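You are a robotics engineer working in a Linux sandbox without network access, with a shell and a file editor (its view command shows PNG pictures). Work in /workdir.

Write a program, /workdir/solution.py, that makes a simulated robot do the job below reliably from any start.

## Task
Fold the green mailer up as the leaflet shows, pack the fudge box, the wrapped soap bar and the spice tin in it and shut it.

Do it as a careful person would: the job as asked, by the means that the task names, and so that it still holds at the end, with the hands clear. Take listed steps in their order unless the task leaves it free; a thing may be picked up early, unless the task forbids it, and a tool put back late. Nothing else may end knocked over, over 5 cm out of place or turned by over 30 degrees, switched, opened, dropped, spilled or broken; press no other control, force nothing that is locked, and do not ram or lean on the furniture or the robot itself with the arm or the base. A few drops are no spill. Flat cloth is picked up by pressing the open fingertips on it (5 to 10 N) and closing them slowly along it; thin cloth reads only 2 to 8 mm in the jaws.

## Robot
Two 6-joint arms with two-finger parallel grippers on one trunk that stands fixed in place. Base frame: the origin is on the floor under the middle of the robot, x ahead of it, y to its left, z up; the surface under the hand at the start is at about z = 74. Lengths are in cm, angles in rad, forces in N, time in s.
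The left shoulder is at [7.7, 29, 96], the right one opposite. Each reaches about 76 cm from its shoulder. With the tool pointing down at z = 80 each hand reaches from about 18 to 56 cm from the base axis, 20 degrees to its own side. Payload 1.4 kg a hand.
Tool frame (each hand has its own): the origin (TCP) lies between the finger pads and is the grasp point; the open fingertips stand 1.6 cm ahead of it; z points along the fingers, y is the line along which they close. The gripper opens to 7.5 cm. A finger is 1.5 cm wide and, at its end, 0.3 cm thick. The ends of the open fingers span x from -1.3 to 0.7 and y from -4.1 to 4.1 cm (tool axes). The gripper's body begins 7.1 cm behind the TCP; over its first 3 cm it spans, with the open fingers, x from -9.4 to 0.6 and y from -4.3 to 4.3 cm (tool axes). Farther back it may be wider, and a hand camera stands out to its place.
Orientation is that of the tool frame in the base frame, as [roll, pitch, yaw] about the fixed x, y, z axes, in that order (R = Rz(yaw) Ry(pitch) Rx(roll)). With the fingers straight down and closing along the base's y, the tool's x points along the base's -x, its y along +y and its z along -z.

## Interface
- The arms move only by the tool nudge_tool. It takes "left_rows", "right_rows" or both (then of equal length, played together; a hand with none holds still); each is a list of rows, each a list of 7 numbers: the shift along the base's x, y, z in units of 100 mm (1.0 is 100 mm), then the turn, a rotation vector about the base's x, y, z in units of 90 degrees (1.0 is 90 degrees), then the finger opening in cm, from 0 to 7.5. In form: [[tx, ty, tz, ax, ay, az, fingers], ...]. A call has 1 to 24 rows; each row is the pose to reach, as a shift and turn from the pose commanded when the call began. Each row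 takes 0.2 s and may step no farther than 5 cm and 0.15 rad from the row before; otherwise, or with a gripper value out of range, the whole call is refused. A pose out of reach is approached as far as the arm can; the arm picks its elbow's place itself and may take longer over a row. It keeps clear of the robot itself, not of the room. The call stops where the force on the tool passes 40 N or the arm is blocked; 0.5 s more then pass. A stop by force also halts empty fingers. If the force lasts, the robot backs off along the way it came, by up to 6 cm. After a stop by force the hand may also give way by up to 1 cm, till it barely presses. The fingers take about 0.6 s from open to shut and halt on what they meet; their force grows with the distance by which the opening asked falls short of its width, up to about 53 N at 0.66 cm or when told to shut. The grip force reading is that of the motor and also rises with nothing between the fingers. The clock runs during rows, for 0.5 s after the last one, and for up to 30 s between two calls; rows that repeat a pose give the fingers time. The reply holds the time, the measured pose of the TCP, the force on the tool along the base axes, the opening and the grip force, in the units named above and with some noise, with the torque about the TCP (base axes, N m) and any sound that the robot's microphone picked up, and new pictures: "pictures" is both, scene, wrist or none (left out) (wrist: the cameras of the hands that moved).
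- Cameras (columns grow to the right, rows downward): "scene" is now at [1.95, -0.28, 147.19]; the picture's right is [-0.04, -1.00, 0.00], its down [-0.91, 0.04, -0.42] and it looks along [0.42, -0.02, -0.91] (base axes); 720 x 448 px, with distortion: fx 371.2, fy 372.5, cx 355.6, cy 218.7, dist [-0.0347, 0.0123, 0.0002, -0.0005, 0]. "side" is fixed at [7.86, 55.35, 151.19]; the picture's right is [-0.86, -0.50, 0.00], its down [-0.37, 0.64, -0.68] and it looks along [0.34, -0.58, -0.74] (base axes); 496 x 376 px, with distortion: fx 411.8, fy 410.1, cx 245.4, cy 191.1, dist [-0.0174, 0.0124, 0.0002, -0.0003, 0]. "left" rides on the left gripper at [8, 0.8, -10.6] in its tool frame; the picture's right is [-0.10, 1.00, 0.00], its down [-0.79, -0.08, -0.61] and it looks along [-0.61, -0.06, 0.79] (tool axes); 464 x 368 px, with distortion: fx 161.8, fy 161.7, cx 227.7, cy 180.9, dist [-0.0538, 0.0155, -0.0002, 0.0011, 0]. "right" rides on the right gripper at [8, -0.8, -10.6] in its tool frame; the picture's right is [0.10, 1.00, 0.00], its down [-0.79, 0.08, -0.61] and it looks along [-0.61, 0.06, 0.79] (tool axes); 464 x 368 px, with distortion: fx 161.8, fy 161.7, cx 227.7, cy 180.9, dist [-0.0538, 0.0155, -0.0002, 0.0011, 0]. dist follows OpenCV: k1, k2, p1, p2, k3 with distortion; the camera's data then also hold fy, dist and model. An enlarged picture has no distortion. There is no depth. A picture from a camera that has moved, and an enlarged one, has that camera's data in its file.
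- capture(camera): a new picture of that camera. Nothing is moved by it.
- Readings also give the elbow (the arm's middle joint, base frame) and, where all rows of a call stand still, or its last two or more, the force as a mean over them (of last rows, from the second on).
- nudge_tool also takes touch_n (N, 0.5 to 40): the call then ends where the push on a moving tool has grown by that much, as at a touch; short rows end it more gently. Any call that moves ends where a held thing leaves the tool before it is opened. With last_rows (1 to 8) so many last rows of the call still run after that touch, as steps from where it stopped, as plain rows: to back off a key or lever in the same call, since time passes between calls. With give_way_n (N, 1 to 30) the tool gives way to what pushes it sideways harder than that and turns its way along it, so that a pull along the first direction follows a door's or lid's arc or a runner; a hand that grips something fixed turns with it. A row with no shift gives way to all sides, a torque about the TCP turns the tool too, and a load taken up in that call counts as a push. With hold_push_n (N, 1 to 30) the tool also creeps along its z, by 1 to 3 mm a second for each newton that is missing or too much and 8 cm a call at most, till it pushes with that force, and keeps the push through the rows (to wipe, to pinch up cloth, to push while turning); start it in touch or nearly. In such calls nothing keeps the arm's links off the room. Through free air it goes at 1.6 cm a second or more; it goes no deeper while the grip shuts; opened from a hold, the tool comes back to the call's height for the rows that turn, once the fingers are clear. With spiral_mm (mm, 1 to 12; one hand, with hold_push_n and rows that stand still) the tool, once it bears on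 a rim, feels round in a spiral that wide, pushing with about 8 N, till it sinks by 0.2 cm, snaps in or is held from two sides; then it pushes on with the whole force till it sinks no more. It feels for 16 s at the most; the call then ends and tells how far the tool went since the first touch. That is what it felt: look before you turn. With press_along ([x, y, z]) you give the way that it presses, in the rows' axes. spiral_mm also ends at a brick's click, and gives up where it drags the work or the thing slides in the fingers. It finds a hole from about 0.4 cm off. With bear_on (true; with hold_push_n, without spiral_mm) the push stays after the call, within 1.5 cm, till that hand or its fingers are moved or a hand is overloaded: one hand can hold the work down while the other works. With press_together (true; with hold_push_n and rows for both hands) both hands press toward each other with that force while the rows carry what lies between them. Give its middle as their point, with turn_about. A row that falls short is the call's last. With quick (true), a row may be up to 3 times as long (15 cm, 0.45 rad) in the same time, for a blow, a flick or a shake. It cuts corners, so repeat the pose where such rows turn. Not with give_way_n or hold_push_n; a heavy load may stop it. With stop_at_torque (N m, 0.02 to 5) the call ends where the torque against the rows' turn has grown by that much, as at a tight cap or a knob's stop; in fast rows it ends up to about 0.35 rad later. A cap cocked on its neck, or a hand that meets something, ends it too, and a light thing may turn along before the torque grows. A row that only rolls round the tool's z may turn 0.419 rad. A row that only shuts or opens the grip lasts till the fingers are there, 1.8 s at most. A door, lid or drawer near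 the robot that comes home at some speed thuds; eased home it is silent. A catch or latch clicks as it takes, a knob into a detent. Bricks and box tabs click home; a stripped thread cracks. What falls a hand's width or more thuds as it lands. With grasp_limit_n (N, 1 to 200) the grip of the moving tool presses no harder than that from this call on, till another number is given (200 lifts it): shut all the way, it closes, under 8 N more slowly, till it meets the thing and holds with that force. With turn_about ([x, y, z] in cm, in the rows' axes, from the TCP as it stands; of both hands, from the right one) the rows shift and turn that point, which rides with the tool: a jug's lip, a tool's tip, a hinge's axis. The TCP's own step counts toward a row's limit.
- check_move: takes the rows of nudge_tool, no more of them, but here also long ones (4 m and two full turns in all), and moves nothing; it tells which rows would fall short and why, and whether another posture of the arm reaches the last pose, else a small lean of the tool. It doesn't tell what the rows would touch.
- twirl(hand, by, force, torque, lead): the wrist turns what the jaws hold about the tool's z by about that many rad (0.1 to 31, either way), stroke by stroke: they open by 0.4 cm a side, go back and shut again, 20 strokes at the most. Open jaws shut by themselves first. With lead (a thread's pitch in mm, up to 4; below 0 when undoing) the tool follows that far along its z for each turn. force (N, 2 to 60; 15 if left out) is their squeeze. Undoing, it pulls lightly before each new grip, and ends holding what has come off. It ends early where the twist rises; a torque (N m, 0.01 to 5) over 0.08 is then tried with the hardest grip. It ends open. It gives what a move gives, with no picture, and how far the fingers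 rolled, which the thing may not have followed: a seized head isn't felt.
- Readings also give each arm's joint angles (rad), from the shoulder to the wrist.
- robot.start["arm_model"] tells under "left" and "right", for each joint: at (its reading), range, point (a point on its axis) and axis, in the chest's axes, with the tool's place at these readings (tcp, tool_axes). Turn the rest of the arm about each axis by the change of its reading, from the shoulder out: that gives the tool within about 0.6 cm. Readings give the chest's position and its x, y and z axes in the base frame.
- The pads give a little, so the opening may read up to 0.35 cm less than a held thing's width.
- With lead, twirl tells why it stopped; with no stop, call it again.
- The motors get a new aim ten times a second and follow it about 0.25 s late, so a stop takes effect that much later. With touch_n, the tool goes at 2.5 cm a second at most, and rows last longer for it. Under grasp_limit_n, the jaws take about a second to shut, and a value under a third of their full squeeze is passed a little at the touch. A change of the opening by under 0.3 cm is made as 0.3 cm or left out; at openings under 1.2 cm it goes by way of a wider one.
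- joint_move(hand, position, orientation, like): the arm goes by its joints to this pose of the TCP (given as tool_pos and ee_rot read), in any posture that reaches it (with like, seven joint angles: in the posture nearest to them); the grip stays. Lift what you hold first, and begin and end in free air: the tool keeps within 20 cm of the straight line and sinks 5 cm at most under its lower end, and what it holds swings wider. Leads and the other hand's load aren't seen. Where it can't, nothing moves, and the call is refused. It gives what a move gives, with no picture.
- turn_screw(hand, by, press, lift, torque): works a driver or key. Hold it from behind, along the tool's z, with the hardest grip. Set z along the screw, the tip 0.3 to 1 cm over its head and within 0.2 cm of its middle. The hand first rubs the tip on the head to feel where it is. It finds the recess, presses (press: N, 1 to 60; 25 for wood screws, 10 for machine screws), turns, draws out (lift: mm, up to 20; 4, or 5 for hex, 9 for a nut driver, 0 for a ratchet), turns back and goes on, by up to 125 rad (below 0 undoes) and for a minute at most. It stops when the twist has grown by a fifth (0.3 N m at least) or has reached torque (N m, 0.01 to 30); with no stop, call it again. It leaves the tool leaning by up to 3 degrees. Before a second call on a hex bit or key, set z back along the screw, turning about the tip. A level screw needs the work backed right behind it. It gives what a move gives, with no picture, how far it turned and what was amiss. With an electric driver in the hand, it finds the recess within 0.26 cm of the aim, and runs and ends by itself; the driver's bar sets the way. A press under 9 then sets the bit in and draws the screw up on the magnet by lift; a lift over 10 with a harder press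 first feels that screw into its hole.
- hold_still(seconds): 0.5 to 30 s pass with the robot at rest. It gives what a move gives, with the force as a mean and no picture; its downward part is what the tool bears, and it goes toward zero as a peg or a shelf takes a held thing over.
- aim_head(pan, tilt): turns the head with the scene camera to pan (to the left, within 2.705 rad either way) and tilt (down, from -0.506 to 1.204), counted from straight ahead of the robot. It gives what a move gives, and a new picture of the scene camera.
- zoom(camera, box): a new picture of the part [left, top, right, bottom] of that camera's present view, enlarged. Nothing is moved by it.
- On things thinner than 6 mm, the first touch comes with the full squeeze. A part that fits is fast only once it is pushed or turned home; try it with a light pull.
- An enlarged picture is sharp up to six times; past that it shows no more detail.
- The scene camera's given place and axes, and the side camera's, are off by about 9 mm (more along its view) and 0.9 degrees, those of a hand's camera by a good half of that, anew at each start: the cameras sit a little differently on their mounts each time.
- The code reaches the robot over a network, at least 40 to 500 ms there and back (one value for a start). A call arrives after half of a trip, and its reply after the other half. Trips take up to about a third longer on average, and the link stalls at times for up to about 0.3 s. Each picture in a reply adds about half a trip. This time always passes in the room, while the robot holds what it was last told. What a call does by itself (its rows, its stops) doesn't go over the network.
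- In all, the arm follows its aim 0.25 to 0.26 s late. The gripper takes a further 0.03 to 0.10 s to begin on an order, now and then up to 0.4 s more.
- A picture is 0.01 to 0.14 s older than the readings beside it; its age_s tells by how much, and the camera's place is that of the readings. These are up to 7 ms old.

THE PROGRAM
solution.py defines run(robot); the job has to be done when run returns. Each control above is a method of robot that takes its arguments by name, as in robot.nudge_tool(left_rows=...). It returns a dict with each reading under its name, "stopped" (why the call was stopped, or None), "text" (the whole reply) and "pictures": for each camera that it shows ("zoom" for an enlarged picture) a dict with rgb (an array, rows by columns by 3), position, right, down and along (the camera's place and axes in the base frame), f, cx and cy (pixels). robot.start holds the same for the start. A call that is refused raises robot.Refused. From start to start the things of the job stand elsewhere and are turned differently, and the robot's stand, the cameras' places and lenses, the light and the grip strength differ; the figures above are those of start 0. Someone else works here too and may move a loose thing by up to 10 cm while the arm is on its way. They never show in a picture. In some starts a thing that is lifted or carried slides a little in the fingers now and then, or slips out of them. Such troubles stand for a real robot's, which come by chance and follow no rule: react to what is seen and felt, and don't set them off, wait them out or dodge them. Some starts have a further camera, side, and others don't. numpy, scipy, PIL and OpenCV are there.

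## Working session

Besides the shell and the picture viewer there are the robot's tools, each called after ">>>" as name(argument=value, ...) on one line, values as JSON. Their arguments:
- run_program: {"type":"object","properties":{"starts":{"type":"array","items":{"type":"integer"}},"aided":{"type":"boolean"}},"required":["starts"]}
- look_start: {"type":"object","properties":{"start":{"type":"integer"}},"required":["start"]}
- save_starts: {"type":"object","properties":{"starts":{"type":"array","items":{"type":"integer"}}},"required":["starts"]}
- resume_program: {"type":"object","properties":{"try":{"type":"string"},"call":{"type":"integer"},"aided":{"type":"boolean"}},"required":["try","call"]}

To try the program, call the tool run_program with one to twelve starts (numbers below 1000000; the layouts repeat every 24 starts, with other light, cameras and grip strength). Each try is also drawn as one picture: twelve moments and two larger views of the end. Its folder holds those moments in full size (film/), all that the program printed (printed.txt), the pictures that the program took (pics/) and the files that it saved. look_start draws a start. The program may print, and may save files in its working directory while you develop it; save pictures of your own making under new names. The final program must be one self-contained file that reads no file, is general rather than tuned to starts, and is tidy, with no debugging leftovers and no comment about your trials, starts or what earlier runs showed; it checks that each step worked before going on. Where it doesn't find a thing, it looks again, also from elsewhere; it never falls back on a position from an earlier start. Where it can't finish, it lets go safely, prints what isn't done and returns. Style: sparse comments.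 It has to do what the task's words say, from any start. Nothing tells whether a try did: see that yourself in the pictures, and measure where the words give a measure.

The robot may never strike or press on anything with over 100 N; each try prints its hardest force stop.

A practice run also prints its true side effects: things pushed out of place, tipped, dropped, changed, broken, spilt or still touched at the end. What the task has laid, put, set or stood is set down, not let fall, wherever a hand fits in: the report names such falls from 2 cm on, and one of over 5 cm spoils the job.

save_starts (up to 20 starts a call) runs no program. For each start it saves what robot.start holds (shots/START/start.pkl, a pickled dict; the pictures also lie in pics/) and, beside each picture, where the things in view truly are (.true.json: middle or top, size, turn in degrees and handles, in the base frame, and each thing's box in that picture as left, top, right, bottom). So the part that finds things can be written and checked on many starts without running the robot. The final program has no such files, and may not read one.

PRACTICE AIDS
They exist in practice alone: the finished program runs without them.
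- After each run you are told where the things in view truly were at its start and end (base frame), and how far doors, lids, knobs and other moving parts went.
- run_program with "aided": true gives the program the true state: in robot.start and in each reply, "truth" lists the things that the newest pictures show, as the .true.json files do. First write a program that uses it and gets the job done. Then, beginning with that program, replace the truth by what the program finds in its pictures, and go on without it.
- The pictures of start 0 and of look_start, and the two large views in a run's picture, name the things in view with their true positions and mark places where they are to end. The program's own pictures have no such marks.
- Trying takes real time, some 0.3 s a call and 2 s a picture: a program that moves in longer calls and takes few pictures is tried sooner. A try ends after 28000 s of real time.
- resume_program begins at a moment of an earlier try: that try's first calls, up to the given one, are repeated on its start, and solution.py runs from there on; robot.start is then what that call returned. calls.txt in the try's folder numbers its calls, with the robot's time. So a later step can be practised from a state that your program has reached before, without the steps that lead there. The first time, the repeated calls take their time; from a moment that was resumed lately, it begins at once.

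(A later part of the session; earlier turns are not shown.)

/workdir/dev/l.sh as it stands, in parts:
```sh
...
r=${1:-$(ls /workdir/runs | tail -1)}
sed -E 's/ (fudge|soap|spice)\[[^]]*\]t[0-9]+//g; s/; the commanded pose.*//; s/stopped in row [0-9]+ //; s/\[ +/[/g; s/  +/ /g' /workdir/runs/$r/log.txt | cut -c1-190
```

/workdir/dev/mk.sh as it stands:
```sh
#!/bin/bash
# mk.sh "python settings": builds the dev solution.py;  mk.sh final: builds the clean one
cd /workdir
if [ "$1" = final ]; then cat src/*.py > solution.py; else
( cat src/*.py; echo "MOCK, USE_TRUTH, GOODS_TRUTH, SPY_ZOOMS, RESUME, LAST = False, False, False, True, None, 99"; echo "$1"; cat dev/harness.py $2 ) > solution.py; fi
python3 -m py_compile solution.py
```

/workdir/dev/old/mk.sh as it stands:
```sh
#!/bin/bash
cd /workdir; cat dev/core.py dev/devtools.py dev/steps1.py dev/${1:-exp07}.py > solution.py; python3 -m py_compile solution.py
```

>>> run_program(starts=[337,340,342,343,350,353,355], aided=false)

```text
start 337: the program ran to its end; ended at 1144 s after 487 calls; force stops 0; side effects: none; picture: runs/120_start337/film.png
truly, at the start (base frame, cm): green mailer middle [29.1, 11.4, 74.1], turned -101.0 degrees; fudge box middle [27.1, -30.4, 75.0], turned -68.0 degrees; green mailer inside top [29.5, 11.4, 74.3], turned -101.0 degrees; wrapped soap bar middle [39.3, -24.2, 75.0], turned -113.0 degrees; spice tin middle [33.0, 37.0, 75.0], turned -90.0 degrees; green mailer right inner wall middle [25.4, -7.8, 74.1], turned to 0.0 degrees (shut 90.0, open 0.0); green mailer right wall top middle [26.0, -4.6, 74.1], turned to 0.0 degrees (shut 90.0, open 0.0); green mailer right back ear middle [35.3, -1.9, 74.1], turned to 0.0 degrees (shut 90.0, open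 0.0); green mailer right outer wall middle [26.7, -1.2, 74.1], turned to -0.0 degrees (shut 90.0, open 0.0); green mailer right lid wing middle [44.0, -2.5, 74.1], turned to 0.0 degrees (shut 90.0, open 0.0); green mailer right front ear middle [18.4, 1.2, 74.1], turned to -0.0 degrees (shut 90.0, open 0.0); green mailer back wall middle [37.6, 9.8, 74.1], turned to -0.0 degrees (shut 90.0, open 0.0); green mailer left outer wall middle [31.5, 24.1, 74.1], turned to -0.0 degrees (shut 90.0, open 0.0); green mailer front wall middle [20.6, 13.0, 74.1], turned to 0.0 degrees (shut 90.0, open 0.0); green mailer left front ear middle [22.9, 24.8, 74.1], turned to -0.0 degrees (shut 90.0, open 0.0); green mailer lid middle [46.0, 8.2, 74.1], turned to -0.0 degrees (shut 90.0, open 0.0)
truly, at the end (base frame, cm): green mailer middle [40.5, 2.5, 74.1], turned -91.0 degrees; fudge box middle [40.3, -3.0, 75.3], turned 0.0 degrees; green mailer inside top [40.9, 2.4, 74.3], turned -91.0 degrees; wrapped soap bar middle [40.6, 7.5, 75.3], turned -179.0 degrees; spice tin middle [40.5, 2.3, 75.3], turned 147.0 degrees; green mailer left wall top middle [40.7, 12.0, 80.3], turned to 82.3 degrees (shut 90.0, open 0.0); green mailer left front ear middle [37.5, 12.0, 77.1], turned to 89.5 degrees (shut 90.0, open 0.0); green mailer left outer wall middle [40.7, 12.3, 77.2], turned to 89.6 degrees (shut 90.0, open 0.0); green mailer left inner wall middle [40.7, 11.6, 77.3], turned to 96.9 degrees (shut 90.0, open 0.0); napkin middle [57.2, -48.3, 76.7], its own corners [[61.1, -48.1, 74.6], [65.0, -54.4, 76.5], [48.7, -61.2, 74.6], [49.4, -36.4, 78.4]], 36% lying open; green mailer left lid wing middle [40.7, 11.2, 77.8], turned to 89.0 degrees (shut 90.0, open 0.0); linen basket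 middle [57.0, -50.5, 77.2], turned -90.0 degrees; green mailer left back ear middle [43.8, 11.9, 77.0], turned to 89.5 degrees (shut 90.0, open 0.0); green mailer right wall top middle [40.3, -7.1, 80.2], turned to 91.5 degrees (shut 90.0, open 0.0); green mailer right front ear middle [37.1, -7.0, 77.1], turned to 89.5 degrees (shut 90.0, open 0.0); green mailer right outer wall middle [40.2, -7.4, 77.2], turned to 89.6 degrees (shut 90.0, open 0.0)
truly, parts that move: green mailer right inner wall turns from 90 (shut) to 0 (open) degrees: 0 at the start, 0 to 135.4 on the way, 87.9 at the end; green mailer right wall top turns from 90 (shut) to 0 (open) degrees: 0 at the start, -2.1 to 95 on the way, 91.5 at the end; green mailer right back ear turns from 90 (shut) to 0 (open) degrees: 0 at the start, -23.9 to 165.2 on the way, 89.5 at the end; green mailer right outer wall turns from 90 (shut) to 0 (open) degrees: -0 at the start, -4.6 to 99.7 on the way, 89.6 at the end; green mailer right lid wing turns from 90 (shut) to 0 (open) degrees: 0 at the start, -1.5 to 144.9 on the way, 89 at the end; green mailer right front ear turns from 90 (shut) to 0 (open) degrees: -0 at the start, -75.1 to 172 on the way, 89.5 at the end; green mailer back wall turns from 90 (shut) to 0 (open) degrees: -0 at the start, -0 to 147.8 on the way, 91.2 at the end; green mailer left outer wall turns from 90 (shut) to 0 (open) degrees: -0 at the start, -6.7 to 92.6 on the way, 89.6 at the end
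The mailer is folded, packed and shut.

start 340: the program ran to its end; ended at 1141 s after 536 calls; force stops 0; side effects: none; picture: runs/120_start340/film.png
truly, at the start (base frame, cm): green mailer middle [38.9, 12.5, 74.1], turned -144.0 degrees; fudge box middle [33.1, -26.4, 75.0], turned -95.0 degrees; green mailer inside top [39.1, 12.1, 74.3], turned -144.0 degrees; wrapped soap bar middle [44.7, -24.8, 75.0], turned -65.0 degrees; spice tin middle [40.7, 34.1, 75.0], turned -75.0 degrees; green mailer right lid wing middle [40.4, -8.0, 74.1], turned to 0.0 degrees (shut 90.0, open 0.0); green mailer right back ear middle [34.3, -1.5, 74.1], turned to 0.0 degrees (shut 90.0, open 0.0); green mailer front wall middle [33.8, 19.4, 74.1], turned to 0.0 degrees (shut 90.0, open 0.0); green mailer right front ear middle [24.2, 12.2, 74.1], turned to -0.0 degrees (shut 90.0, open 0.0); green mailer right inner wall middle [23.1, 0.8, 74.1], turned to 0.0 degrees (shut 90.0, open 0.0); green mailer right wall top middle [25.8, 2.8, 74.1], turned to 0.0 degrees (shut 90.0, open 0.0); green mailer right outer wall middle [28.5, 4.8, 74.1], turned to -0.0 degrees (shut 90.0, open 0.0); green mailer lid middle [49.1, -1.4, 74.1], turned to -0.0 degrees (shut 90.0, open 0.0); green mailer back wall middle [44.1, 5.4, 74.1], turned to -0.0 degrees (shut 90.0, open 0.0); green mailer left front ear middle [43.5, 26.5, 74.1], turned to -0.0 degrees (shut 90.0, open 0.0); green mailer tuck flap middle [54.0, -8.0, 74.1], turned to -0.0 degrees (shut 90.0, open 0.0)
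truly, at the end (base frame, cm): green mailer middle [41.5, -0.8, 74.1], turned -85.0 degrees; fudge box middle [42.4, -6.0, 75.3], turned -174.0 degrees; green mailer inside top [41.9, -0.7, 74.3], turned -85.0 degrees; wrapped soap bar middle [41.0, 4.3, 75.3], turned 8.0 degrees; spice tin middle [41.8, -0.9, 75.3], turned -162.0 degrees; green mailer right wall top middle [42.3, -10.3, 80.2], turned to 91.5 degrees (shut 90.0, open 0.0); green mailer right front ear middle [39.1, -10.5, 77.1], turned to 89.5 degrees (shut 90.0, open 0.0); green mailer left wall top middle [40.7, 8.7, 80.3], turned to 90.3 degrees (shut 90.0, open 0.0); green mailer left front ear middle [37.5, 8.4, 77.1], turned to 89.5 degrees (shut 90.0, open 0.0); green mailer right outer wall middle [42.3, -10.6, 77.2], turned to 89.6 degrees (shut 90.0, open 0.0); green mailer left outer wall middle [40.7, 9.0, 77.2], turned to 89.5 degrees (shut 90.0, open 0.0); green mailer right inner wall middle [42.2, -9.9, 77.2], turned to 87.9 degrees (shut 90.0, open 0.0); green mailer right lid wing middle [42.3, -9.5, 77.8], turned to 89.0 degrees (shut 90.0, open 0.0); green mailer left inner wall middle [40.7, 8.3, 77.2], turned to 89.0 degrees (shut 90.0, open 0.0); green mailer left lid wing middle [40.8, 7.9, 77.8], turned to 89.0 degrees (shut 90.0, open 0.0); green mailer left back ear middle [43.8, 9.0, 77.0], turned to 89.5 degrees (shut 90.0, open 0.0)
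truly, parts that move: green mailer right lid wing turns from 90 (shut) to 0 (open) degrees: 0 at the start, -2.6 to 147.4 on the way, 89 at the end; green mailer right back ear turns from 90 (shut) to 0 (open) degrees: 0 at the start, -22.3 to 157.5 on the way, 89.5 at the end; green mailer front wall turns from 90 (shut) to 0 (open) degrees: 0 at the start, 0 to 160.5 on the way, 89.3 at the end; green mailer right front ear turns from 90 (shut) to 0 (open) degrees: -0 at the start, -75.1 to 172 on the way, 89.5 at the end; green mailer right inner wall turns from 90 (shut) to 0 (open) degrees: 0 at the start, 0 to 136 on the way, 87.9 at the end; green mailer right wall top turns from 90 (shut) to 0 (open) degrees: 0 at the start, -1.6 to 95 on the way, 91.5 at the end; green mailer right outer wall turns from 90 (shut) to 0 (open) degrees: -0 at the start, -7.1 to 98.1 on the way, 89.6 at the end; green mailer lid turns from 90 (shut) to 0 (open) degrees: -0 at the start, -2.4 to 91.3 on the way, 91.3 at the end
The mailer is folded, packed and shut.

start 342: the program ran to its end; ended at 1204 s after 555 calls; force stops 0; side effects: none; picture: runs/120_start342/film.png
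truly, at the start (base frame, cm): green mailer middle [27.9, -6.5, 74.1], turned -70.0 degrees; fudge box middle [28.9, -39.7, 75.0], turned -67.0 degrees; green mailer inside top [28.3, -6.4, 74.3], turned -70.0 degrees; wrapped soap bar middle [40.1, -34.1, 75.0], turned -69.0 degrees; spice tin middle [32.5, 27.0, 75.0], turned -100.0 degrees; green mailer right inner wall middle [34.8, -24.9, 74.1], turned to 0.0 degrees (shut 90.0, open 0.0); green mailer right front ear middle [24.1, -20.7, 74.1], turned to -0.0 degrees (shut 90.0, open 0.0); green mailer right wall top middle [33.6, -21.8, 74.1], turned to 0.0 degrees (shut 90.0, open 0.0); green mailer right outer wall middle [32.4, -18.6, 74.1], turned to -0.0 degrees (shut 90.0, open 0.0); green mailer left outer wall middle [23.5, 5.6, 74.1], turned to -0.0 degrees (shut 90.0, open 0.0); green mailer left back ear middle [31.8, 7.7, 74.1], turned to 0.0 degrees (shut 90.0, open 0.0); green mailer left wall top middle [22.3, 8.8, 74.1], turned to 0.0 degrees (shut 90.0, open 0.0); green mailer back wall middle [36.1, -3.5, 74.1], turned to -0.0 degrees (shut 90.0, open 0.0); green mailer left front ear middle [15.7, 1.8, 74.1], turned to -0.0 degrees (shut 90.0, open 0.0); green mailer front wall middle [19.8, -9.5, 74.1], turned to 0.0 degrees (shut 90.0, open 0.0); green mailer left inner wall middle [21.1, 11.9, 74.1], turned to 0.0 degrees (shut 90.0, open 0.0)
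truly, at the end (base frame, cm): green mailer middle [43.1, -1.6, 74.1], turned -89.0 degrees; fudge box middle [43.4, -6.7, 75.3], turned 0.0 degrees; green mailer inside top [43.5, -1.6, 74.3], turned -89.0 degrees; wrapped soap bar middle [43.0, 3.5, 75.3], turned 6.0 degrees; spice tin middle [42.7, -1.4, 75.3], turned 96.0 degrees; green mailer right wall top middle [43.3, -11.1, 80.3], turned to 89.2 degrees (shut 90.0, open 0.0); green mailer right front ear middle [40.2, -11.2, 77.1], turned to 89.5 degrees (shut 90.0, open 0.0); green mailer right outer wall middle [43.4, -11.4, 77.2], turned to 89.5 degrees (shut 90.0, open 0.0); green mailer right inner wall middle [43.3, -10.7, 77.3], turned to 90.1 degrees (shut 90.0, open 0.0); green mailer right lid wing middle [43.4, -10.3, 77.8], turned to 89.0 degrees (shut 90.0, open 0.0); green mailer left wall top middle [42.9, 7.9, 80.3], turned to 81.2 degrees (shut 90.0, open 0.0); green mailer right back ear middle [46.4, -11.0, 77.0], turned to 89.5 degrees (shut 90.0, open 0.0); green mailer left front ear middle [39.7, 7.8, 77.1], turned to 89.5 degrees (shut 90.0, open 0.0); napkin middle [57.2, -58.3, 76.7], its own corners [[61.1, -58.1, 74.6], [65.0, -64.4, 76.5], [48.7, -71.2, 74.6], [49.4, -46.4, 78.4]], 36% lying open; green mailer left outer wall middle [42.8, 8.3, 77.2], turned to 89.6 degrees (shut 90.0, open 0.0); green mailer left inner wall middle [42.9, 7.6, 77.4], turned to 98.1 degrees (shut 90.0, open 0.0)
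truly, parts that move: green mailer right inner wall turns from 90 (shut) to 0 (open) degrees: 0 at the start, 0 to 137.4 on the way, 90.1 at the end; green mailer right front ear turns from 90 (shut) to 0 (open) degrees: -0 at the start, -77.5 to 172 on the way, 89.5 at the end; green mailer right wall top turns from 90 (shut) to 0 (open) degrees: 0 at the start, -1.8 to 94 on the way, 89.2 at the end; green mailer right outer wall turns from 90 (shut) to 0 (open) degrees: -0 at the start, -4.1 to 95.1 on the way, 89.5 at the end; green mailer left outer wall turns from 90 (shut) to 0 (open) degrees: -0 at the start, -6.5 to 91 on the way, 89.6 at the end; green mailer left back ear turns from 90 (shut) to 0 (open) degrees: 0 at the start, -24 to 161 on the way, 89.5 at the end; green mailer left wall top turns from 90 (shut) to 0 (open) degrees: 0 at the start, -1.9 to 82.5 on the way, 81.2 at the end; green mailer back wall turns from 90 (shut) to 0 (open) degrees: -0 at the start, -0 to 147.9 on the way, 91.2 at the end
pack was stopped: stopped in row 12 (right hand): the held thing left the tool; the commanded pose is now the measured one
pack was stopped: stopped in row 14 (left hand): the held thing left the tool; the commanded pose is now the measured one
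pack was stopped: a finger came down on something
pack was stopped: a finger came down on something
The mailer is folded, packed and shut.

start 343: the program ran to its end; ended at 1155 s after 504 calls; force stops 0; side effects: none; picture: runs/120_start343/film.png
truly, at the start (base frame, cm): green mailer middle [36.7, -3.3, 74.1], turned -53.0 degrees; fudge box middle [35.0, -34.4, 75.0], turned -104.0 degrees; green mailer inside top [37.0, -3.1, 74.3], turned -53.0 degrees; wrapped soap bar middle [49.4, -33.0, 75.0], turned -94.0 degrees; spice tin middle [44.8, 30.7, 75.0], turned -104.0 degrees; green mailer left outer wall middle [28.9, 7.0, 74.1], turned to -0.0 degrees (shut 90.0, open 0.0); green mailer left wall top middle [26.9, 9.7, 74.1], turned to 0.0 degrees (shut 90.0, open 0.0); green mailer left front ear middle [22.6, 1.2, 74.1], turned to -0.0 degrees (shut 90.0, open 0.0); green mailer left inner wall middle [24.9, 12.4, 74.1], turned to 0.0 degrees (shut 90.0, open 0.0); green mailer left back ear middle [36.3, 11.4, 74.1], turned to 0.0 degrees (shut 90.0, open 0.0); green mailer front wall middle [29.7, -8.5, 74.1], turned to 0.0 degrees (shut 90.0, open 0.0); green mailer right front ear middle [37.0, -18.1, 74.1], turned to -0.0 degrees (shut 90.0, open 0.0); green mailer back wall middle [43.6, 1.9, 74.1], turned to -0.0 degrees (shut 90.0, open 0.0); green mailer left lid wing middle [44.0, 15.8, 74.1], turned to 0.0 degrees (shut 90.0, open 0.0); green mailer right outer wall middle [44.4, -13.7, 74.1], turned to -0.0 degrees (shut 90.0, open 0.0); green mailer right wall top middle [46.4, -16.4, 74.1], turned to 0.0 degrees (shut 90.0, open 0.0)
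truly, at the end (base frame, cm): green mailer middle [40.4, -0.6, 74.1], turned -85.0 degrees; fudge box middle [40.9, -6.1, 75.3], turned -171.0 degrees; green mailer inside top [40.8, -0.6, 74.3], turned -85.0 degrees; wrapped soap bar middle [39.7, 4.1, 75.3], turned 6.0 degrees; spice tin middle [40.5, -1.1, 75.3], turned 160.0 degrees; green mailer right wall top middle [41.2, -10.1, 80.2], turned to 91.4 degrees (shut 90.0, open 0.0); green mailer right front ear middle [38.1, -10.4, 77.1], turned to 89.5 degrees (shut 90.0, open 0.0); green mailer left wall top middle [39.5, 8.9, 80.3], turned to 82.3 degrees (shut 90.0, open 0.0); green mailer right outer wall middle [41.3, -10.4, 77.2], turned to 89.6 degrees (shut 90.0, open 0.0); green mailer left front ear middle [36.3, 8.6, 77.1], turned to 89.5 degrees (shut 90.0, open 0.0); green mailer right inner wall middle [41.2, -9.7, 77.2], turned to 87.9 degrees (shut 90.0, open 0.0); green mailer right lid wing middle [41.2, -9.3, 77.8], turned to 89.0 degrees (shut 90.0, open 0.0); green mailer left outer wall middle [39.5, 9.2, 77.2], turned to 89.6 degrees (shut 90.0, open 0.0); green mailer left inner wall middle [39.5, 8.5, 77.3], turned to 97.0 degrees (shut 90.0, open 0.0); green mailer left lid wing middle [39.6, 8.1, 77.8], turned to 89.0 degrees (shut 90.0, open 0.0); green mailer right back ear middle [44.3, -9.8, 77.0], turned to 89.5 degrees (shut 90.0, open 0.0)
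truly, parts that move: green mailer left outer wall turns from 90 (shut) to 0 (open) degrees: -0 at the start, -4.5 to 92.7 on the way, 89.6 at the end; green mailer left wall top turns from 90 (shut) to 0 (open) degrees: 0 at the start, -2.2 to 84.1 on the way, 82.3 at the end; green mailer left front ear turns from 90 (shut) to 0 (open) degrees: -0 at the start, -76.8 to 172 on the way, 89.5 at the end; green mailer left inner wall turns from 90 (shut) to 0 (open) degrees: 0 at the start, 0 to 135.2 on the way, 97 at the end; green mailer left back ear turns from 90 (shut) to 0 (open) degrees: 0 at the start, -3.2 to 161.8 on the way, 89.5 at the end; green mailer front wall turns from 90 (shut) to 0 (open) degrees: 0 at the start, 0 to 160.9 on the way, 89.2 at the end; green mailer right front ear turns from 90 (shut) to 0 (open) degrees: -0 at the start, -76.8 to 172 on the way, 89.5 at the end; green mailer back wall turns from 90 (shut) to 0 (open) degrees: -0 at the start, -0 to 137.1 on the way, 91.2 at the end
The mailer is folded, packed and shut.

start 350: the program ran to its end; ended at 1139 s after 493 calls; force stops 0; side effects: none; picture: runs/120_start350/film.png
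truly, at the start (base frame, cm): green mailer middle [30.2, -6.8, 74.1], turned -120.0 degrees; fudge box middle [23.5, -33.7, 75.0], turned -92.0 degrees; green mailer inside top [30.5, -7.0, 74.3], turned -120.0 degrees; wrapped soap bar middle [36.7, -33.8, 75.0], turned -62.0 degrees; spice tin middle [33.6, 32.4, 75.0], turned -53.0 degrees; green mailer left front ear middle [28.7, 7.9, 74.1], turned to -0.0 degrees (shut 90.0, open 0.0); green mailer right lid wing middle [39.8, -24.9, 74.1], turned to 0.0 degrees (shut 90.0, open 0.0); green mailer front wall middle [22.6, -2.5, 74.1], turned to 0.0 degrees (shut 90.0, open 0.0); green mailer right back ear middle [31.6, -21.4, 74.1], turned to 0.0 degrees (shut 90.0, open 0.0); green mailer left outer wall middle [36.6, 4.4, 74.1], turned to -0.0 degrees (shut 90.0, open 0.0); green mailer left wall top middle [38.2, 7.4, 74.1], turned to 0.0 degrees (shut 90.0, open 0.0); green mailer left inner wall middle [39.9, 10.3, 74.1], turned to 0.0 degrees (shut 90.0, open 0.0); green mailer lid middle [45.1, -15.3, 74.1], turned to -0.0 degrees (shut 90.0, open 0.0); green mailer right wall top middle [22.1, -20.9, 74.1], turned to 0.0 degrees (shut 90.0, open 0.0); green mailer right inner wall middle [20.4, -23.8, 74.1], turned to 0.0 degrees (shut 90.0, open 0.0); green mailer right outer wall middle [23.8, -18.0, 74.1], turned to -0.0 degrees (shut 90.0, open 0.0)
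truly, at the end (base frame, cm): green mailer middle [39.1, -1.2, 74.1], turned -88.0 degrees; fudge box middle [39.4, -6.6, 75.3], turned 2.0 degrees; green mailer inside top [39.5, -1.1, 74.3], turned -88.0 degrees; wrapped soap bar middle [38.4, 3.8, 75.3], turned 7.0 degrees; spice tin middle [39.1, -1.2, 75.3], turned -142.0 degrees; green mailer right wall top middle [39.4, -10.7, 80.3], turned to 80.3 degrees (shut 90.0, open 0.0); green mailer right front ear middle [36.2, -10.8, 77.1], turned to 89.5 degrees (shut 90.0, open 0.0); green mailer left wall top middle [38.8, 8.4, 80.3], turned to 83.9 degrees (shut 90.0, open 0.0); green mailer right outer wall middle [39.4, -11.0, 77.2], turned to 89.6 degrees (shut 90.0, open 0.0); green mailer right inner wall middle [39.4, -10.3, 77.4], turned to 99.0 degrees (shut 90.0, open 0.0); green mailer right lid wing middle [39.5, -9.9, 77.8], turned to 89.0 degrees (shut 90.0, open 0.0); green mailer left front ear middle [35.6, 8.2, 77.1], turned to 89.5 degrees (shut 90.0, open 0.0); green mailer left outer wall middle [38.8, 8.7, 77.2], turned to 89.6 degrees (shut 90.0, open 0.0); green mailer left inner wall middle [38.8, 8.0, 77.3], turned to 95.4 degrees (shut 90.0, open 0.0); green mailer right back ear middle [42.5, -10.6, 77.0], turned to 89.5 degrees (shut 90.0, open 0.0); green mailer left lid wing middle [38.9, 7.6, 77.8], turned to 89.0 degrees (shut 90.0, open 0.0)
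truly, parts that move: green mailer left front ear turns from 90 (shut) to 0 (open) degrees: -0 at the start, -76.7 to 172 on the way, 89.5 at the end; green mailer right lid wing turns from 90 (shut) to 0 (open) degrees: 0 at the start, -2.6 to 140.1 on the way, 89 at the end; green mailer front wall turns from 90 (shut) to 0 (open) degrees: 0 at the start, 0 to 160.8 on the way, 89.2 at the end; green mailer right back ear turns from 90 (shut) to 0 (open) degrees: 0 at the start, -13.7 to 153.8 on the way, 89.5 at the end; green mailer left outer wall turns from 90 (shut) to 0 (open) degrees: -0 at the start, -6.5 to 90.5 on the way, 89.6 at the end; green mailer left wall top turns from 90 (shut) to 0 (open) degrees: 0 at the start, -1.3 to 85.4 on the way, 83.9 at the end; green mailer left inner wall turns from 90 (shut) to 0 (open) degrees: 0 at the start, 0 to 138.7 on the way, 95.4 at the end; green mailer lid turns from 90 (shut) to 0 (open) degrees: -0 at the start, -1.4 to 91.2 on the way, 91.2 at the end
The mailer is folded, packed and shut.

start 353: the program ran to its end; ended at 985 s after 488 calls; force stops 2, the hardest at 42 N; side effects: none; picture: runs/120_start353/film.png
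truly, at the start (base frame, cm): green mailer middle [28.9, -4.9, 74.1], turned -82.0 degrees; fudge box middle [28.1, -41.3, 75.0], turned -92.0 degrees; green mailer inside top [29.2, -4.8, 74.3], turned -82.0 degrees; wrapped soap bar middle [37.6, -44.5, 75.0], turned -115.0 degrees; spice tin middle [32.3, 22.3, 75.0], turned -107.0 degrees; green mailer left outer wall middle [27.0, 7.9, 74.1], turned to -0.0 degrees (shut 90.0, open 0.0); green mailer left wall top middle [26.5, 11.3, 74.1], turned to 0.0 degrees (shut 90.0, open 0.0); green mailer left front ear middle [18.7, 5.8, 74.1], turned to -0.0 degrees (shut 90.0, open 0.0); green mailer left back ear middle [35.6, 8.2, 74.1], turned to 0.0 degrees (shut 90.0, open 0.0); green mailer left inner wall middle [26.1, 14.5, 74.1], turned to 0.0 degrees (shut 90.0, open 0.0); green mailer front wall middle [20.3, -6.1, 74.1], turned to 0.0 degrees (shut 90.0, open 0.0); green mailer back wall middle [37.5, -3.6, 74.1], turned to -0.0 degrees (shut 90.0, open 0.0); green mailer left lid wing middle [44.4, 8.4, 74.1], turned to 0.0 degrees (shut 90.0, open 0.0); green mailer lid middle [45.9, -2.4, 74.1], turned to -0.0 degrees (shut 90.0, open 0.0); green mailer right inner wall middle [31.6, -24.3, 74.1], turned to 0.0 degrees (shut 90.0, open 0.0); green mailer right outer wall middle [30.7, -17.6, 74.1], turned to -0.0 degrees (shut 90.0, open 0.0)
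truly, at the end (base frame, cm): green mailer middle [42.2, -2.1, 74.1], turned -95.0 degrees; fudge box middle [41.3, -7.7, 75.3], turned -4.0 degrees; green mailer inside top [42.6, -2.2, 74.3], turned -95.0 degrees; wrapped soap bar middle [42.7, 2.8, 75.3], turned 177.0 degrees; spice tin middle [42.2, -2.2, 75.3], turned -159.0 degrees; green mailer right wall top middle [41.3, -11.6, 80.2], turned to 91.2 degrees (shut 90.0, open 0.0); green mailer right front ear middle [38.1, -11.3, 77.1], turned to 89.5 degrees (shut 90.0, open 0.0); green mailer right outer wall middle [41.3, -11.9, 77.2], turned to 89.6 degrees (shut 90.0, open 0.0); green mailer right inner wall middle [41.3, -11.2, 77.2], turned to 88.2 degrees (shut 90.0, open 0.0); green mailer right lid wing middle [41.4, -10.8, 77.8], turned to 89.0 degrees (shut 90.0, open 0.0); green mailer right back ear middle [44.4, -11.9, 77.0], turned to 89.5 degrees (shut 90.0, open 0.0); green mailer left wall top middle [43.0, 7.4, 80.3], turned to 80.3 degrees (shut 90.0, open 0.0); green mailer left front ear middle [39.8, 7.6, 77.1], turned to 89.5 degrees (shut 90.0, open 0.0); green mailer left outer wall middle [43.1, 7.7, 77.2], turned to 89.6 degrees (shut 90.0, open 0.0); green mailer left inner wall middle [43.0, 7.0, 77.4], turned to 98.9 degrees (shut 90.0, open 0.0); green mailer left lid wing middle [43.0, 6.6, 77.8], turned to 89.0 degrees (shut 90.0, open 0.0)
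truly, parts that move: green mailer left outer wall turns from 90 (shut) to 0 (open) degrees: -0 at the start, -7.1 to 91.5 on the way, 89.6 at the end; green mailer left wall top turns from 90 (shut) to 0 (open) degrees: 0 at the start, -1.8 to 82.4 on the way, 80.3 at the end; green mailer left front ear turns from 90 (shut) to 0 (open) degrees: -0 at the start, -76.7 to 172 on the way, 89.5 at the end; green mailer left back ear turns from 90 (shut) to 0 (open) degrees: 0 at the start, -22.5 to 158.1 on the way, 89.5 at the end; green mailer left inner wall turns from 90 (shut) to 0 (open) degrees: 0 at the start, 0 to 134.2 on the way, 98.9 at the end; green mailer front wall turns from 90 (shut) to 0 (open) degrees: 0 at the start, 0 to 160.8 on the way, 89.2 at the end; green mailer back wall turns from 90 (shut) to 0 (open) degrees: -0 at the start, -0 to 147.2 on the way, 91.2 at the end; green mailer left lid wing turns from 90 (shut) to 0 (open) degrees: 0 at the start, -3 to 143.6 on the way, 89 at the end
roll_side was stopped: stopped in row 1 (right hand): the force on the tool passed its limit at 40 N (the readings are from after the stop); the commanded pose is now the measured one
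pack was stopped: stopped in row 2 (right hand): the force on the tool passed its limit at 42 N (the readings are from after the stop); the commanded pose is now the measured one
The mailer is folded, packed and shut.

start 355: the program ran to its end; ended at 1296 s after 561 calls; force stops 1, the hardest at 40 N; side effects: none; picture: runs/120_start355/film.png
truly, at the start (base frame, cm): green mailer middle [33.0, -4.0, 74.1], turned -139.0 degrees; fudge box middle [23.1, -40.1, 75.0], turned -81.0 degrees; green mailer inside top [33.3, -4.3, 74.3], turned -139.0 degrees; wrapped soap bar middle [40.0, -38.9, 75.0], turned -72.0 degrees; spice tin middle [32.2, 24.7, 75.0], turned -75.0 degrees; green mailer front wall middle [27.3, 2.6, 74.1], turned to 0.0 degrees (shut 90.0, open 0.0); green mailer right front ear middle [18.3, -5.4, 74.1], turned to -0.0 degrees (shut 90.0, open 0.0); green mailer right outer wall middle [23.3, -12.4, 74.1], turned to -0.0 degrees (shut 90.0, open 0.0); green mailer left front ear middle [36.4, 10.3, 74.1], turned to -0.0 degrees (shut 90.0, open 0.0); green mailer right lid wing middle [36.1, -24.2, 74.1], turned to 0.0 degrees (shut 90.0, open 0.0); green mailer right back ear middle [29.6, -18.3, 74.1], turned to 0.0 degrees (shut 90.0, open 0.0); green mailer back wall middle [38.7, -10.6, 74.1], turned to -0.0 degrees (shut 90.0, open 0.0); green mailer left outer wall middle [42.8, 4.5, 74.1], turned to -0.0 degrees (shut 90.0, open 0.0); green mailer right wall top middle [20.7, -14.7, 74.1], turned to 0.0 degrees (shut 90.0, open 0.0); green mailer left wall top middle [45.3, 6.7, 74.1], turned to 0.0 degrees (shut 90.0, open 0.0); green mailer right inner wall middle [18.2, -16.8, 74.1], turned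 to 0.0 degrees (shut 90.0, open 0.0)
truly, at the end (base frame, cm): green mailer middle [42.4, -4.0, 74.1], turned -88.0 degrees; fudge box middle [42.5, -9.3, 75.3], turned -179.0 degrees; green mailer inside top [42.8, -4.0, 74.3], turned -88.0 degrees; wrapped soap bar middle [42.2, 1.1, 75.3], turned 3.0 degrees; spice tin middle [42.3, -4.4, 75.3], turned -131.0 degrees; green mailer right wall top middle [42.7, -13.6, 80.3], turned to 90.3 degrees (shut 90.0, open 0.0); green mailer right front ear middle [39.5, -13.6, 77.1], turned to 89.5 degrees (shut 90.0, open 0.0); green mailer right outer wall middle [42.7, -13.9, 77.2], turned to 89.5 degrees (shut 90.0, open 0.0); green mailer right inner wall middle [42.7, -13.2, 77.2], turned to 89.1 degrees (shut 90.0, open 0.0); green mailer right lid wing middle [42.8, -12.8, 77.8], turned to 89.0 degrees (shut 90.0, open 0.0); green mailer right back ear middle [45.8, -13.4, 77.0], turned to 89.5 degrees (shut 90.0, open 0.0); napkin middle [57.2, -58.3, 76.7], its own corners [[61.1, -58.1, 74.6], [65.0, -64.4, 76.5], [48.7, -71.2, 74.6], [49.4, -46.4, 78.4]], 36% lying open; green mailer left wall top middle [42.1, 5.5, 80.3], turned to 81.1 degrees (shut 90.0, open 0.0); green mailer left front ear middle [38.9, 5.4, 77.1], turned to 89.5 degrees (shut 90.0, open 0.0); green mailer front wall middle [36.7, -4.2, 77.2], turned to 89.2 degrees (shut 90.0, open 0.0); green mailer tuck flap middle [37.0, -4.2, 77.1], turned to 88.4 degrees (shut 90.0, open 0.0)
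truly, parts that move: green mailer front wall turns from 90 (shut) to 0 (open) degrees: 0 at the start, 0 to 160.3 on the way, 89.2 at the end; green mailer right front ear turns from 90 (shut) to 0 (open) degrees: -0 at the start, -74.7 to 172 on the way, 89.5 at the end; green mailer right outer wall turns from 90 (shut) to 0 (open) degrees: -0 at the start, -4.5 to 95.8 on the way, 89.5 at the end; green mailer left front ear turns from 90 (shut) to 0 (open) degrees: -0 at the start, -74.7 to 172 on the way, 89.5 at the end; green mailer right lid wing turns from 90 (shut) to 0 (open) degrees: 0 at the start, -2.7 to 142 on the way, 89 at the end; green mailer right back ear turns from 90 (shut) to 0 (open) degrees: 0 at the start, -22.8 to 157.5 on the way, 89.5 at the end; green mailer back wall turns from 90 (shut) to 0 (open) degrees: -0 at the start, -0 to 147.3 on the way, 91.2 at the end; green mailer left outer wall turns from 90 (shut) to 0 (open) degrees: -0 at the start, -6.5 to 91.6 on the way, 89.6 at the end
roll_side was stopped: stopped in row 1 (right hand): the force on the tool passed its limit at 40 N (the readings are from after the stop); the commanded pose is now the measured one
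pack was stopped: the good isn't in the fingers
pack was stopped: stopped in row 5 (right hand): the held thing left the tool; the commanded pose is now the measured one
The mailer is folded, packed and shut.
```

```bash
cd /workdir && mkdir -p keep && cp solution.py keep/solution_v1.py && cp -r src keep/src_v1; ls runs/120_start353; for s in 353 355 342; do echo "## $s"; grep -n -B3 -A1 -E "limit at|click" runs/120_start$s/calls.txt | cut -c1-170 | head -50; done
```

```text
calls.txt
film
film.png
pics
printed.txt
solution.py
## 353
## 355
## 342
```

```bash
cd /workdir && sed -n 300,306p runs/120_start353/calls.txt; for s in 353 355 342; do echo "## $s"; grep -n -B2 -A1 -i -E "stop" runs/120_start$s/calls.txt | cut -c1-170 | head -40; done; ls runs/120_start353/pics | tail -40 | tr '\n' ' '
```

```text
300 602.5 s joint_move
301 603.3 s joint_move
302 603.4 s zoom
303 610.5 s nudge_tool
304 612.3 s nudge_tool
305 613.3 s nudge_tool
306 615.1 s nudge_tool
## 353
## 355
## 342
433_scene.json 433_scene.png 434_zoom.json 434_zoom.png 435_zoom.json 435_zoom.png 446_right.json 446_right.png 453_zoom.json 453_zoom.png 454_scene.json 454_scene.png 455_zoom.json 455_zoom.png 456_zoom.json 456_zoom.png 466_left.json 466_left.png 472_zoom.json 472_zoom.png 483_zoom.json 483_zoom.png 493_zoom.json 493_zoom.png 502_zoom.json 502_zoom.png 510_zoom.json 510_zoom.png 516_zoom.json 516_zoom.png 521_zoom.json 521_zoom.png 523_zoom.json 523_zoom.png 525_zoom.json 525_zoom.png 533_zoom.json 533_zoom.png 535_right.json 535_right.png 
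```

```bash
cd /workdir && grep -v nudge runs/120_start342/calls.txt | tail -62 | awk '{printf "%s:%s:%s ", $1,$2,substr($4,1,4)}'; echo; ls runs/120_start342/pics | grep png | tail -42 | tr '\n' ' '; echo; grep -v nudge runs/120_start353/calls.txt | sed -n '68,130p' | awk '{printf "%s:%s:%s ", $1,$2,substr($4,1,4)}'
```

```text
304:656.5:join 305:656.8:zoom 311:670.1:zoom 319:693.5:zoom 323:704.6:zoom 329:717.8:zoom 336:728.8:zoom 347:749.0:zoom 362:780.0:join 363:781.0:join 364:781.3:zoom 365:783.7:aim_ 366:784.1:zoom 367:785.5:zoom 378:812.0:join 379:813.0:join 380:813.3:zoom 381:815.2:aim_ 382:815.7:zoom 383:817.0:zoom 393:837.2:capt 400:850.2:zoom 401:852.1:aim_ 402:852.6:zoom 403:853.9:zoom 413:875.4:capt 420:889.9:zoom 421:891.8:aim_ 422:892.3:zoom 423:893.0:zoom 434:919.4:join 435:920.4:join 436:920.6:zoom 437:922.7:aim_ 438:923.1:zoom 439:923.7:zoom 447:939.5:zoom 448:941.6:aim_ 449:942.1:zoom 450:942.8:zoom 458:963.5:zoom 459:965.6:aim_ 460:966.1:zoom 461:966.8:zoom 474:1005.3:zoom 475:1007.3:aim_ 476:1007.7:zoom 477:1008.4:zoom 487:1028.1:capt 494:1042.3:zoom 504:1071.7:zoom 514:1104.3:zoom 522:1128.1:zoom 530:1149.3:zoom 535:1161.2:zoom 539:1169.2:zoom 541:1171.7:zoom 544:1175.7:zoom 550:1191.6:join 551:1192.5:join 552:1192.9:zoom 554:1199.3:capt 
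429_zoom.png 430_scene.png 431_zoom.png 432_zoom.png 442_right.png 449_zoom.png 450_scene.png 451_zoom.png 452_zoom.png 462_right.png 469_zoom.png 470_scene.png 471_zoom.png 472_zoom.png 485_zoom.png 486_scene.png 487_zoom.png 488_zoom.png 496_zoom.png 497_scene.png 498_zoom.png 499_zoom.png 507_zoom.png 508_scene.png 509_zoom.png 510_zoom.png 523_zoom.png 524_scene.png 525_zoom.png 526_zoom.png 536_left.png 543_zoom.png 554_zoom.png 564_zoom.png 573_zoom.png 581_zoom.png 586_zoom.png 590_zoom.png 592_zoom.png 595_zoom.png 604_zoom.png 606_right.png 
307:615.2:zoom 315:636.9:zoom 319:647.0:zoom 325:659.5:zoom 332:669.9:zoom 352:707.5:join 353:708.3:join 354:708.4:zoom 355:710.2:aim_ 356:710.4:zoom 357:711.7:zoom 364:728.0:join 365:728.8:join 366:728.9:zoom 367:730.6:aim_ 368:730.8:zoom 369:732.2:zoom 380:754.7:capt 387:766.5:zoom 388:768.4:aim_ 389:768.6:zoom 390:770.0:zoom 401:793.2:capt 408:805.0:zoom 409:806.8:aim_ 410:806.9:zoom 411:807.4:zoom 421:825.0:capt 427:837.4:zoom 437:864.4:zoom 447:894.3:zoom 455:915.7:zoom 463:935.4:zoom 468:946.7:zoom 473:953.6:zoom 475:955.7:zoom 477:957.9:zoom 483:970.9:join 484:971.7:join 485:971.8:zoom 487:979.4:capt 
```

```bash
cd /workdir && cat > dev/mont.py <<'E'
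import sys, cv2, numpy as np
d, out, cols, w = sys.argv[1], "/tmp/m.png", int(sys.argv[2]), int(sys.argv[3]); ims = []
for n in sys.argv[4:]:
    im = cv2.imread(f"{d}/{n}.png"); s = min(w / im.shape[1], w * 0.8 / im.shape[0]); im = cv2.resize(im, None, fx=s, fy=s, interpolation=cv2.INTER_AREA)
    c = np.zeros((int(w * 0.8) + 1, w + 1, 3), np.uint8); c[:im.shape[0], :im.shape[1]] = im; cv2.putText(c, n, (3, 14), 0, 0.5, (0, 255, 255), 1); ims.append(c)
while len(ims) % cols: ims.append(ims[0] * 0)
cv2.imwrite(out, np.vstack([np.hstack(ims[i:i + cols]) for i in range(0, len(ims), cols)]))
E
python3 dev/mont.py runs/120_start342/pics 3 400 472_zoom 488_zoom 499_zoom 510_zoom 526_zoom 536_left
```

```text
(no output)
```

View /tmp/m.png

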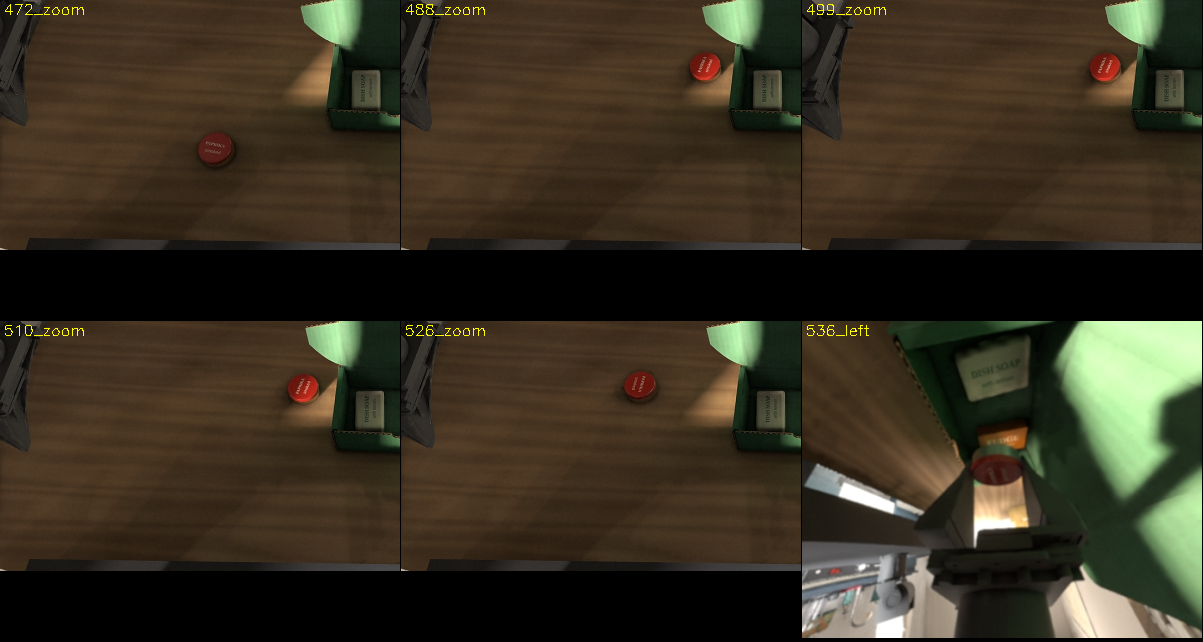

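```bash
cd /workdir && for f in $(grep -l "pack was stopped" runs/*/log.txt); do grep -q "pack was stopped.*left the tool" $f && { echo "## $f"; grep -B4 "pack was stopped.*left the tool" $f | grep -v PRINT | sed -E 's/; the commanded pose.*//; s/\[ +/[/g; s/  +/ /g' | cut -c1-150; }; done | head -70; grep -h "pack was stopped" runs/*/printed.txt | sed -E 's/row [0-9]+ \([a-z]+ hand\)//; s/;.*//' | cut -c1-90 | sort | uniq -c
```

```text
## runs/091_start3/log.txt
 [659] l[33.9 4.1 6.3] d[0. -0. 0.3] g4.9 | spice[-33.8 4.1 6.8]t0
 >>[660] heard: thud
 >>[660] stopped in row 16 (left hand): the held thing left the tool
 [660] l[15.3 -2. 14.3] d[-0. 0. 0.] g3.7 | spice[-21.9 1.6 1. ]t0
## runs/103_start28/log.txt
 [406] r[30.9 -8.4 0.8] d[0. -0.2 -0.2] g4.5 | 
 [407] r[30.8 -8.2 5.7] d[0.1 -0.4 -0.1] g4.5 | fudge[30. -8.2 5.9]t1
 >>[408] stopped in row 22 (right hand): the held thing left the tool
 [408] r[14.8 -5.1 14.9] d[0. 0. 0.] g0.8 | fudge[18.5 -4.7 1. ]t0
--
 [462] l[30.4 -0.3 0.7] d[0.1 -0.1 -0. ] g4.9 | 
 [463] l[30.4 -0.1 5.6] d[0.1 -0.3 -0. ] g4.9 | spice[-30.6 -0.3 6. ]t0
 >>[464] stopped in row 7 (left hand): the held thing left the tool
 [464] l[22.3 -5.4 9.2] d[-0. 0. 0.] g2.1 | spice[-21.2 -15.4 1. ]t180
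## runs/108_start319/log.txt
 [431] l[31.1 0.2 5.5] d[-0.2 -0.1 0.1] g4.9 | spice[-31. 0.2 6. ]t1
 >>[432] heard: thud
 >>[432] stopped in row 10 (left hand): the held thing left the tool
 [432] l[15.8 -4.8 14.9] d[-0. 0. 0.] g3.4 | spice[-23.6 -7.7 1. ]t0
## runs/108_start320/log.txt
 [431] r[34.1 11.1 0.7] d[-0. 0. -0.1] g7.5 | 
 [432] r[34.2 11.2 0.8] d[-0.1 -0. -0.2] g4.5 | 
 >>[433] stopped in row 3 (right hand): the held thing left the tool
 [433] r[34.2 11.1 5.5] d[0. 0. 0.] g3.4 | 
## runs/117_start324/log.txt
 [437] l[30.3 5.7 0.6] d[-0.1 0.1 0. ] g4.9 | 
 [438] l[30.3 5.9 5.6] d[-0.1 -0.1 0.1] g4.9 | spice[-30.4 6. 5.9]t0
 >>[439] stopped in row 6 (left hand): the held thing left the tool
 [439] l[18.4 -1.3 12.2] d[-0. 0. 0.] g2.3 | spice[-30.5 1.3 1. ]t180
## runs/118_start330/log.txt
 [419] r[43.8 5.7 0.7] d[0. 0.2 -0.1] g4.5 | 
 [420] r[43.7 5.5 5.4] d[0.1 0.3 0.3] g4.5 | soap[44.5 5.6 5.6]t0
 >>[421] stopped in row 7 (right hand): the held thing left the tool
 [421] r[30.7 -0.7 11.3] d[0. 0. 0.] g2.4 | soap[39.2 -2.5 1. ]t180
## runs/118_start333/log.txt
 [383] r[37.7 -0.1 0.6] d[0.2 0.1 0. ] g4.5 | 
 [384] r[37.7 -0. 5.3] d[0.2 0. 0.3] g4.5 | fudge[38.5 -0. 5.7]t0
 >>[385] stopped in row 10 (right hand): the held thing left the tool
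 [385] r[27.1 -3. 9.3] d[0. 0. 0.] g1.6 | fudge[29.9 -2.9 1. ]t0
      2 pack was stopped: a finger came down on something
      7 pack was stopped: out of reach
      1 pack was stopped: stopped in : the force on the tool passed its limit at 42 N (the reading
     11 pack was stopped: stopped in : the held thing left the tool
      1 pack was stopped: the good isn't between the fingers
      3 pack was stopped: the good isn't gripped right
      2 pack was stopped: the good isn't in the fingers
```

```bash
cd /workdir
dev/mk.sh "LAST=14"
```

```text
(no output)
```

>>> run_program(starts=[353], aided=true)

```text
start 353: the program ran to its end; ended at 734 s after 367 calls; force stops 0; side effects: none; picture: runs/121_start353/film.png
truly, at the start (base frame, cm): green mailer middle [28.9, -4.9, 74.1], turned -82.0 degrees; fudge box middle [28.1, -41.3, 75.0], turned -92.0 degrees; green mailer inside top [29.2, -4.8, 74.3], turned -82.0 degrees; wrapped soap bar middle [37.6, -44.5, 75.0], turned -115.0 degrees; spice tin middle [32.3, 22.3, 75.0], turned -107.0 degrees; green mailer left outer wall middle [27.0, 7.9, 74.1], turned to -0.0 degrees (shut 90.0, open 0.0); green mailer left wall top middle [26.5, 11.3, 74.1], turned to 0.0 degrees (shut 90.0, open 0.0); green mailer left front ear middle [18.7, 5.8, 74.1], turned to -0.0 degrees (shut 90.0, open 0.0); green mailer left back ear middle [35.6, 8.2, 74.1], turned to 0.0 degrees (shut 90.0, open 0.0); green mailer left inner wall middle [26.1, 14.5, 74.1], turned to 0.0 degrees (shut 90.0, open 0.0); green mailer front wall middle [20.3, -6.1, 74.1], turned to 0.0 degrees (shut 90.0, open 0.0); green mailer back wall middle [37.5, -3.6, 74.1], turned to -0.0 degrees (shut 90.0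, open 0.0); green mailer left lid wing middle [44.4, 8.4, 74.1], turned to 0.0 degrees (shut 90.0, open 0.0); green mailer lid middle [45.9, -2.4, 74.1], turned to -0.0 degrees (shut 90.0, open 0.0); green mailer right inner wall middle [31.6, -24.3, 74.1], turned to 0.0 degrees (shut 90.0, open 0.0); green mailer right outer wall middle [30.7, -17.6, 74.1], turned to -0.0 degrees (shut 90.0, open 0.0)
truly, at the end (base frame, cm): green mailer middle [40.4, -2.1, 74.1], turned -95.0 degrees; fudge box middle [40.0, -7.6, 75.3], turned -3.0 degrees; green mailer inside top [40.8, -2.1, 74.3], turned -95.0 degrees; wrapped soap bar middle [37.6, -44.5, 75.0], turned -115.0 degrees; spice tin middle [32.2, 22.4, 75.0], turned -107.0 degrees; green mailer right lid wing middle [45.4, -13.5, 85.8], turned to -1.3 degrees (shut 90.0, open 0.0); green mailer right wall top middle [39.6, -11.6, 80.3], turned to 82.9 degrees (shut 90.0, open 0.0); green mailer right front ear middle [36.4, -11.3, 77.1], turned to 89.5 degrees (shut 90.0, open 0.0); green mailer right outer wall middle [39.6, -11.9, 77.2], turned to 89.6 degrees (shut 90.0, open 0.0); green mailer right inner wall middle [39.6, -11.2, 77.3], turned to 96.3 degrees (shut 90.0, open 0.0); green mailer right back ear middle [42.8, -11.9, 77.1], turned to 89.5 degrees (shut 90.0, open 0.0); green mailer left lid wing middle [47.4, 8.3, 85.8], turned to -3.0 degrees (shut 90.0, open 0.0); green mailer left wall top middle [41.2, 7.4, 80.2], turned to 90.8 degrees (shut 90.0, open 0.0); green mailer left front ear middle [38.0, 7.6, 77.1], turned to 89.5 degrees (shut 90.0, open 0.0); green mailer left outer wall middle [41.3, 7.7, 77.2], turned to 89.5 degrees (shut 90.0, open 0.0); green mailer left inner wall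 middle [41.2, 7.0, 77.2], turned to 88.5 degrees (shut 90.0, open 0.0)
truly, parts that move: green mailer left outer wall turns from 90 (shut) to 0 (open) degrees: -0 at the start, -4.3 to 91.8 on the way, 89.5 at the end; green mailer left wall top turns from 90 (shut) to 0 (open) degrees: 0 at the start, -1.9 to 90.9 on the way, 90.8 at the end; green mailer left front ear turns from 90 (shut) to 0 (open) degrees: -0 at the start, -77.2 to 172 on the way, 89.5 at the end; green mailer left back ear turns from 90 (shut) to 0 (open) degrees: 0 at the start, -21.8 to 158.1 on the way, 89.5 at the end; green mailer left inner wall turns from 90 (shut) to 0 (open) degrees: 0 at the start, 0 to 132.1 on the way, 88.5 at the end; green mailer front wall turns from 90 (shut) to 0 (open) degrees: 0 at the start, 0 to 161 on the way, 89.2 at the end; green mailer back wall turns from 90 (shut) to 0 (open) degrees: -0 at the start, -0 to 147 on the way, 89.2 at the end; green mailer left lid wing turns from 90 (shut) to 0 (open) degrees: 0 at the start, -3.1 to 36.5 on the way, -3 at the end
until here
steps 1 2 3 4 5 6 7 8 9 11 12 13 14 t 733
```

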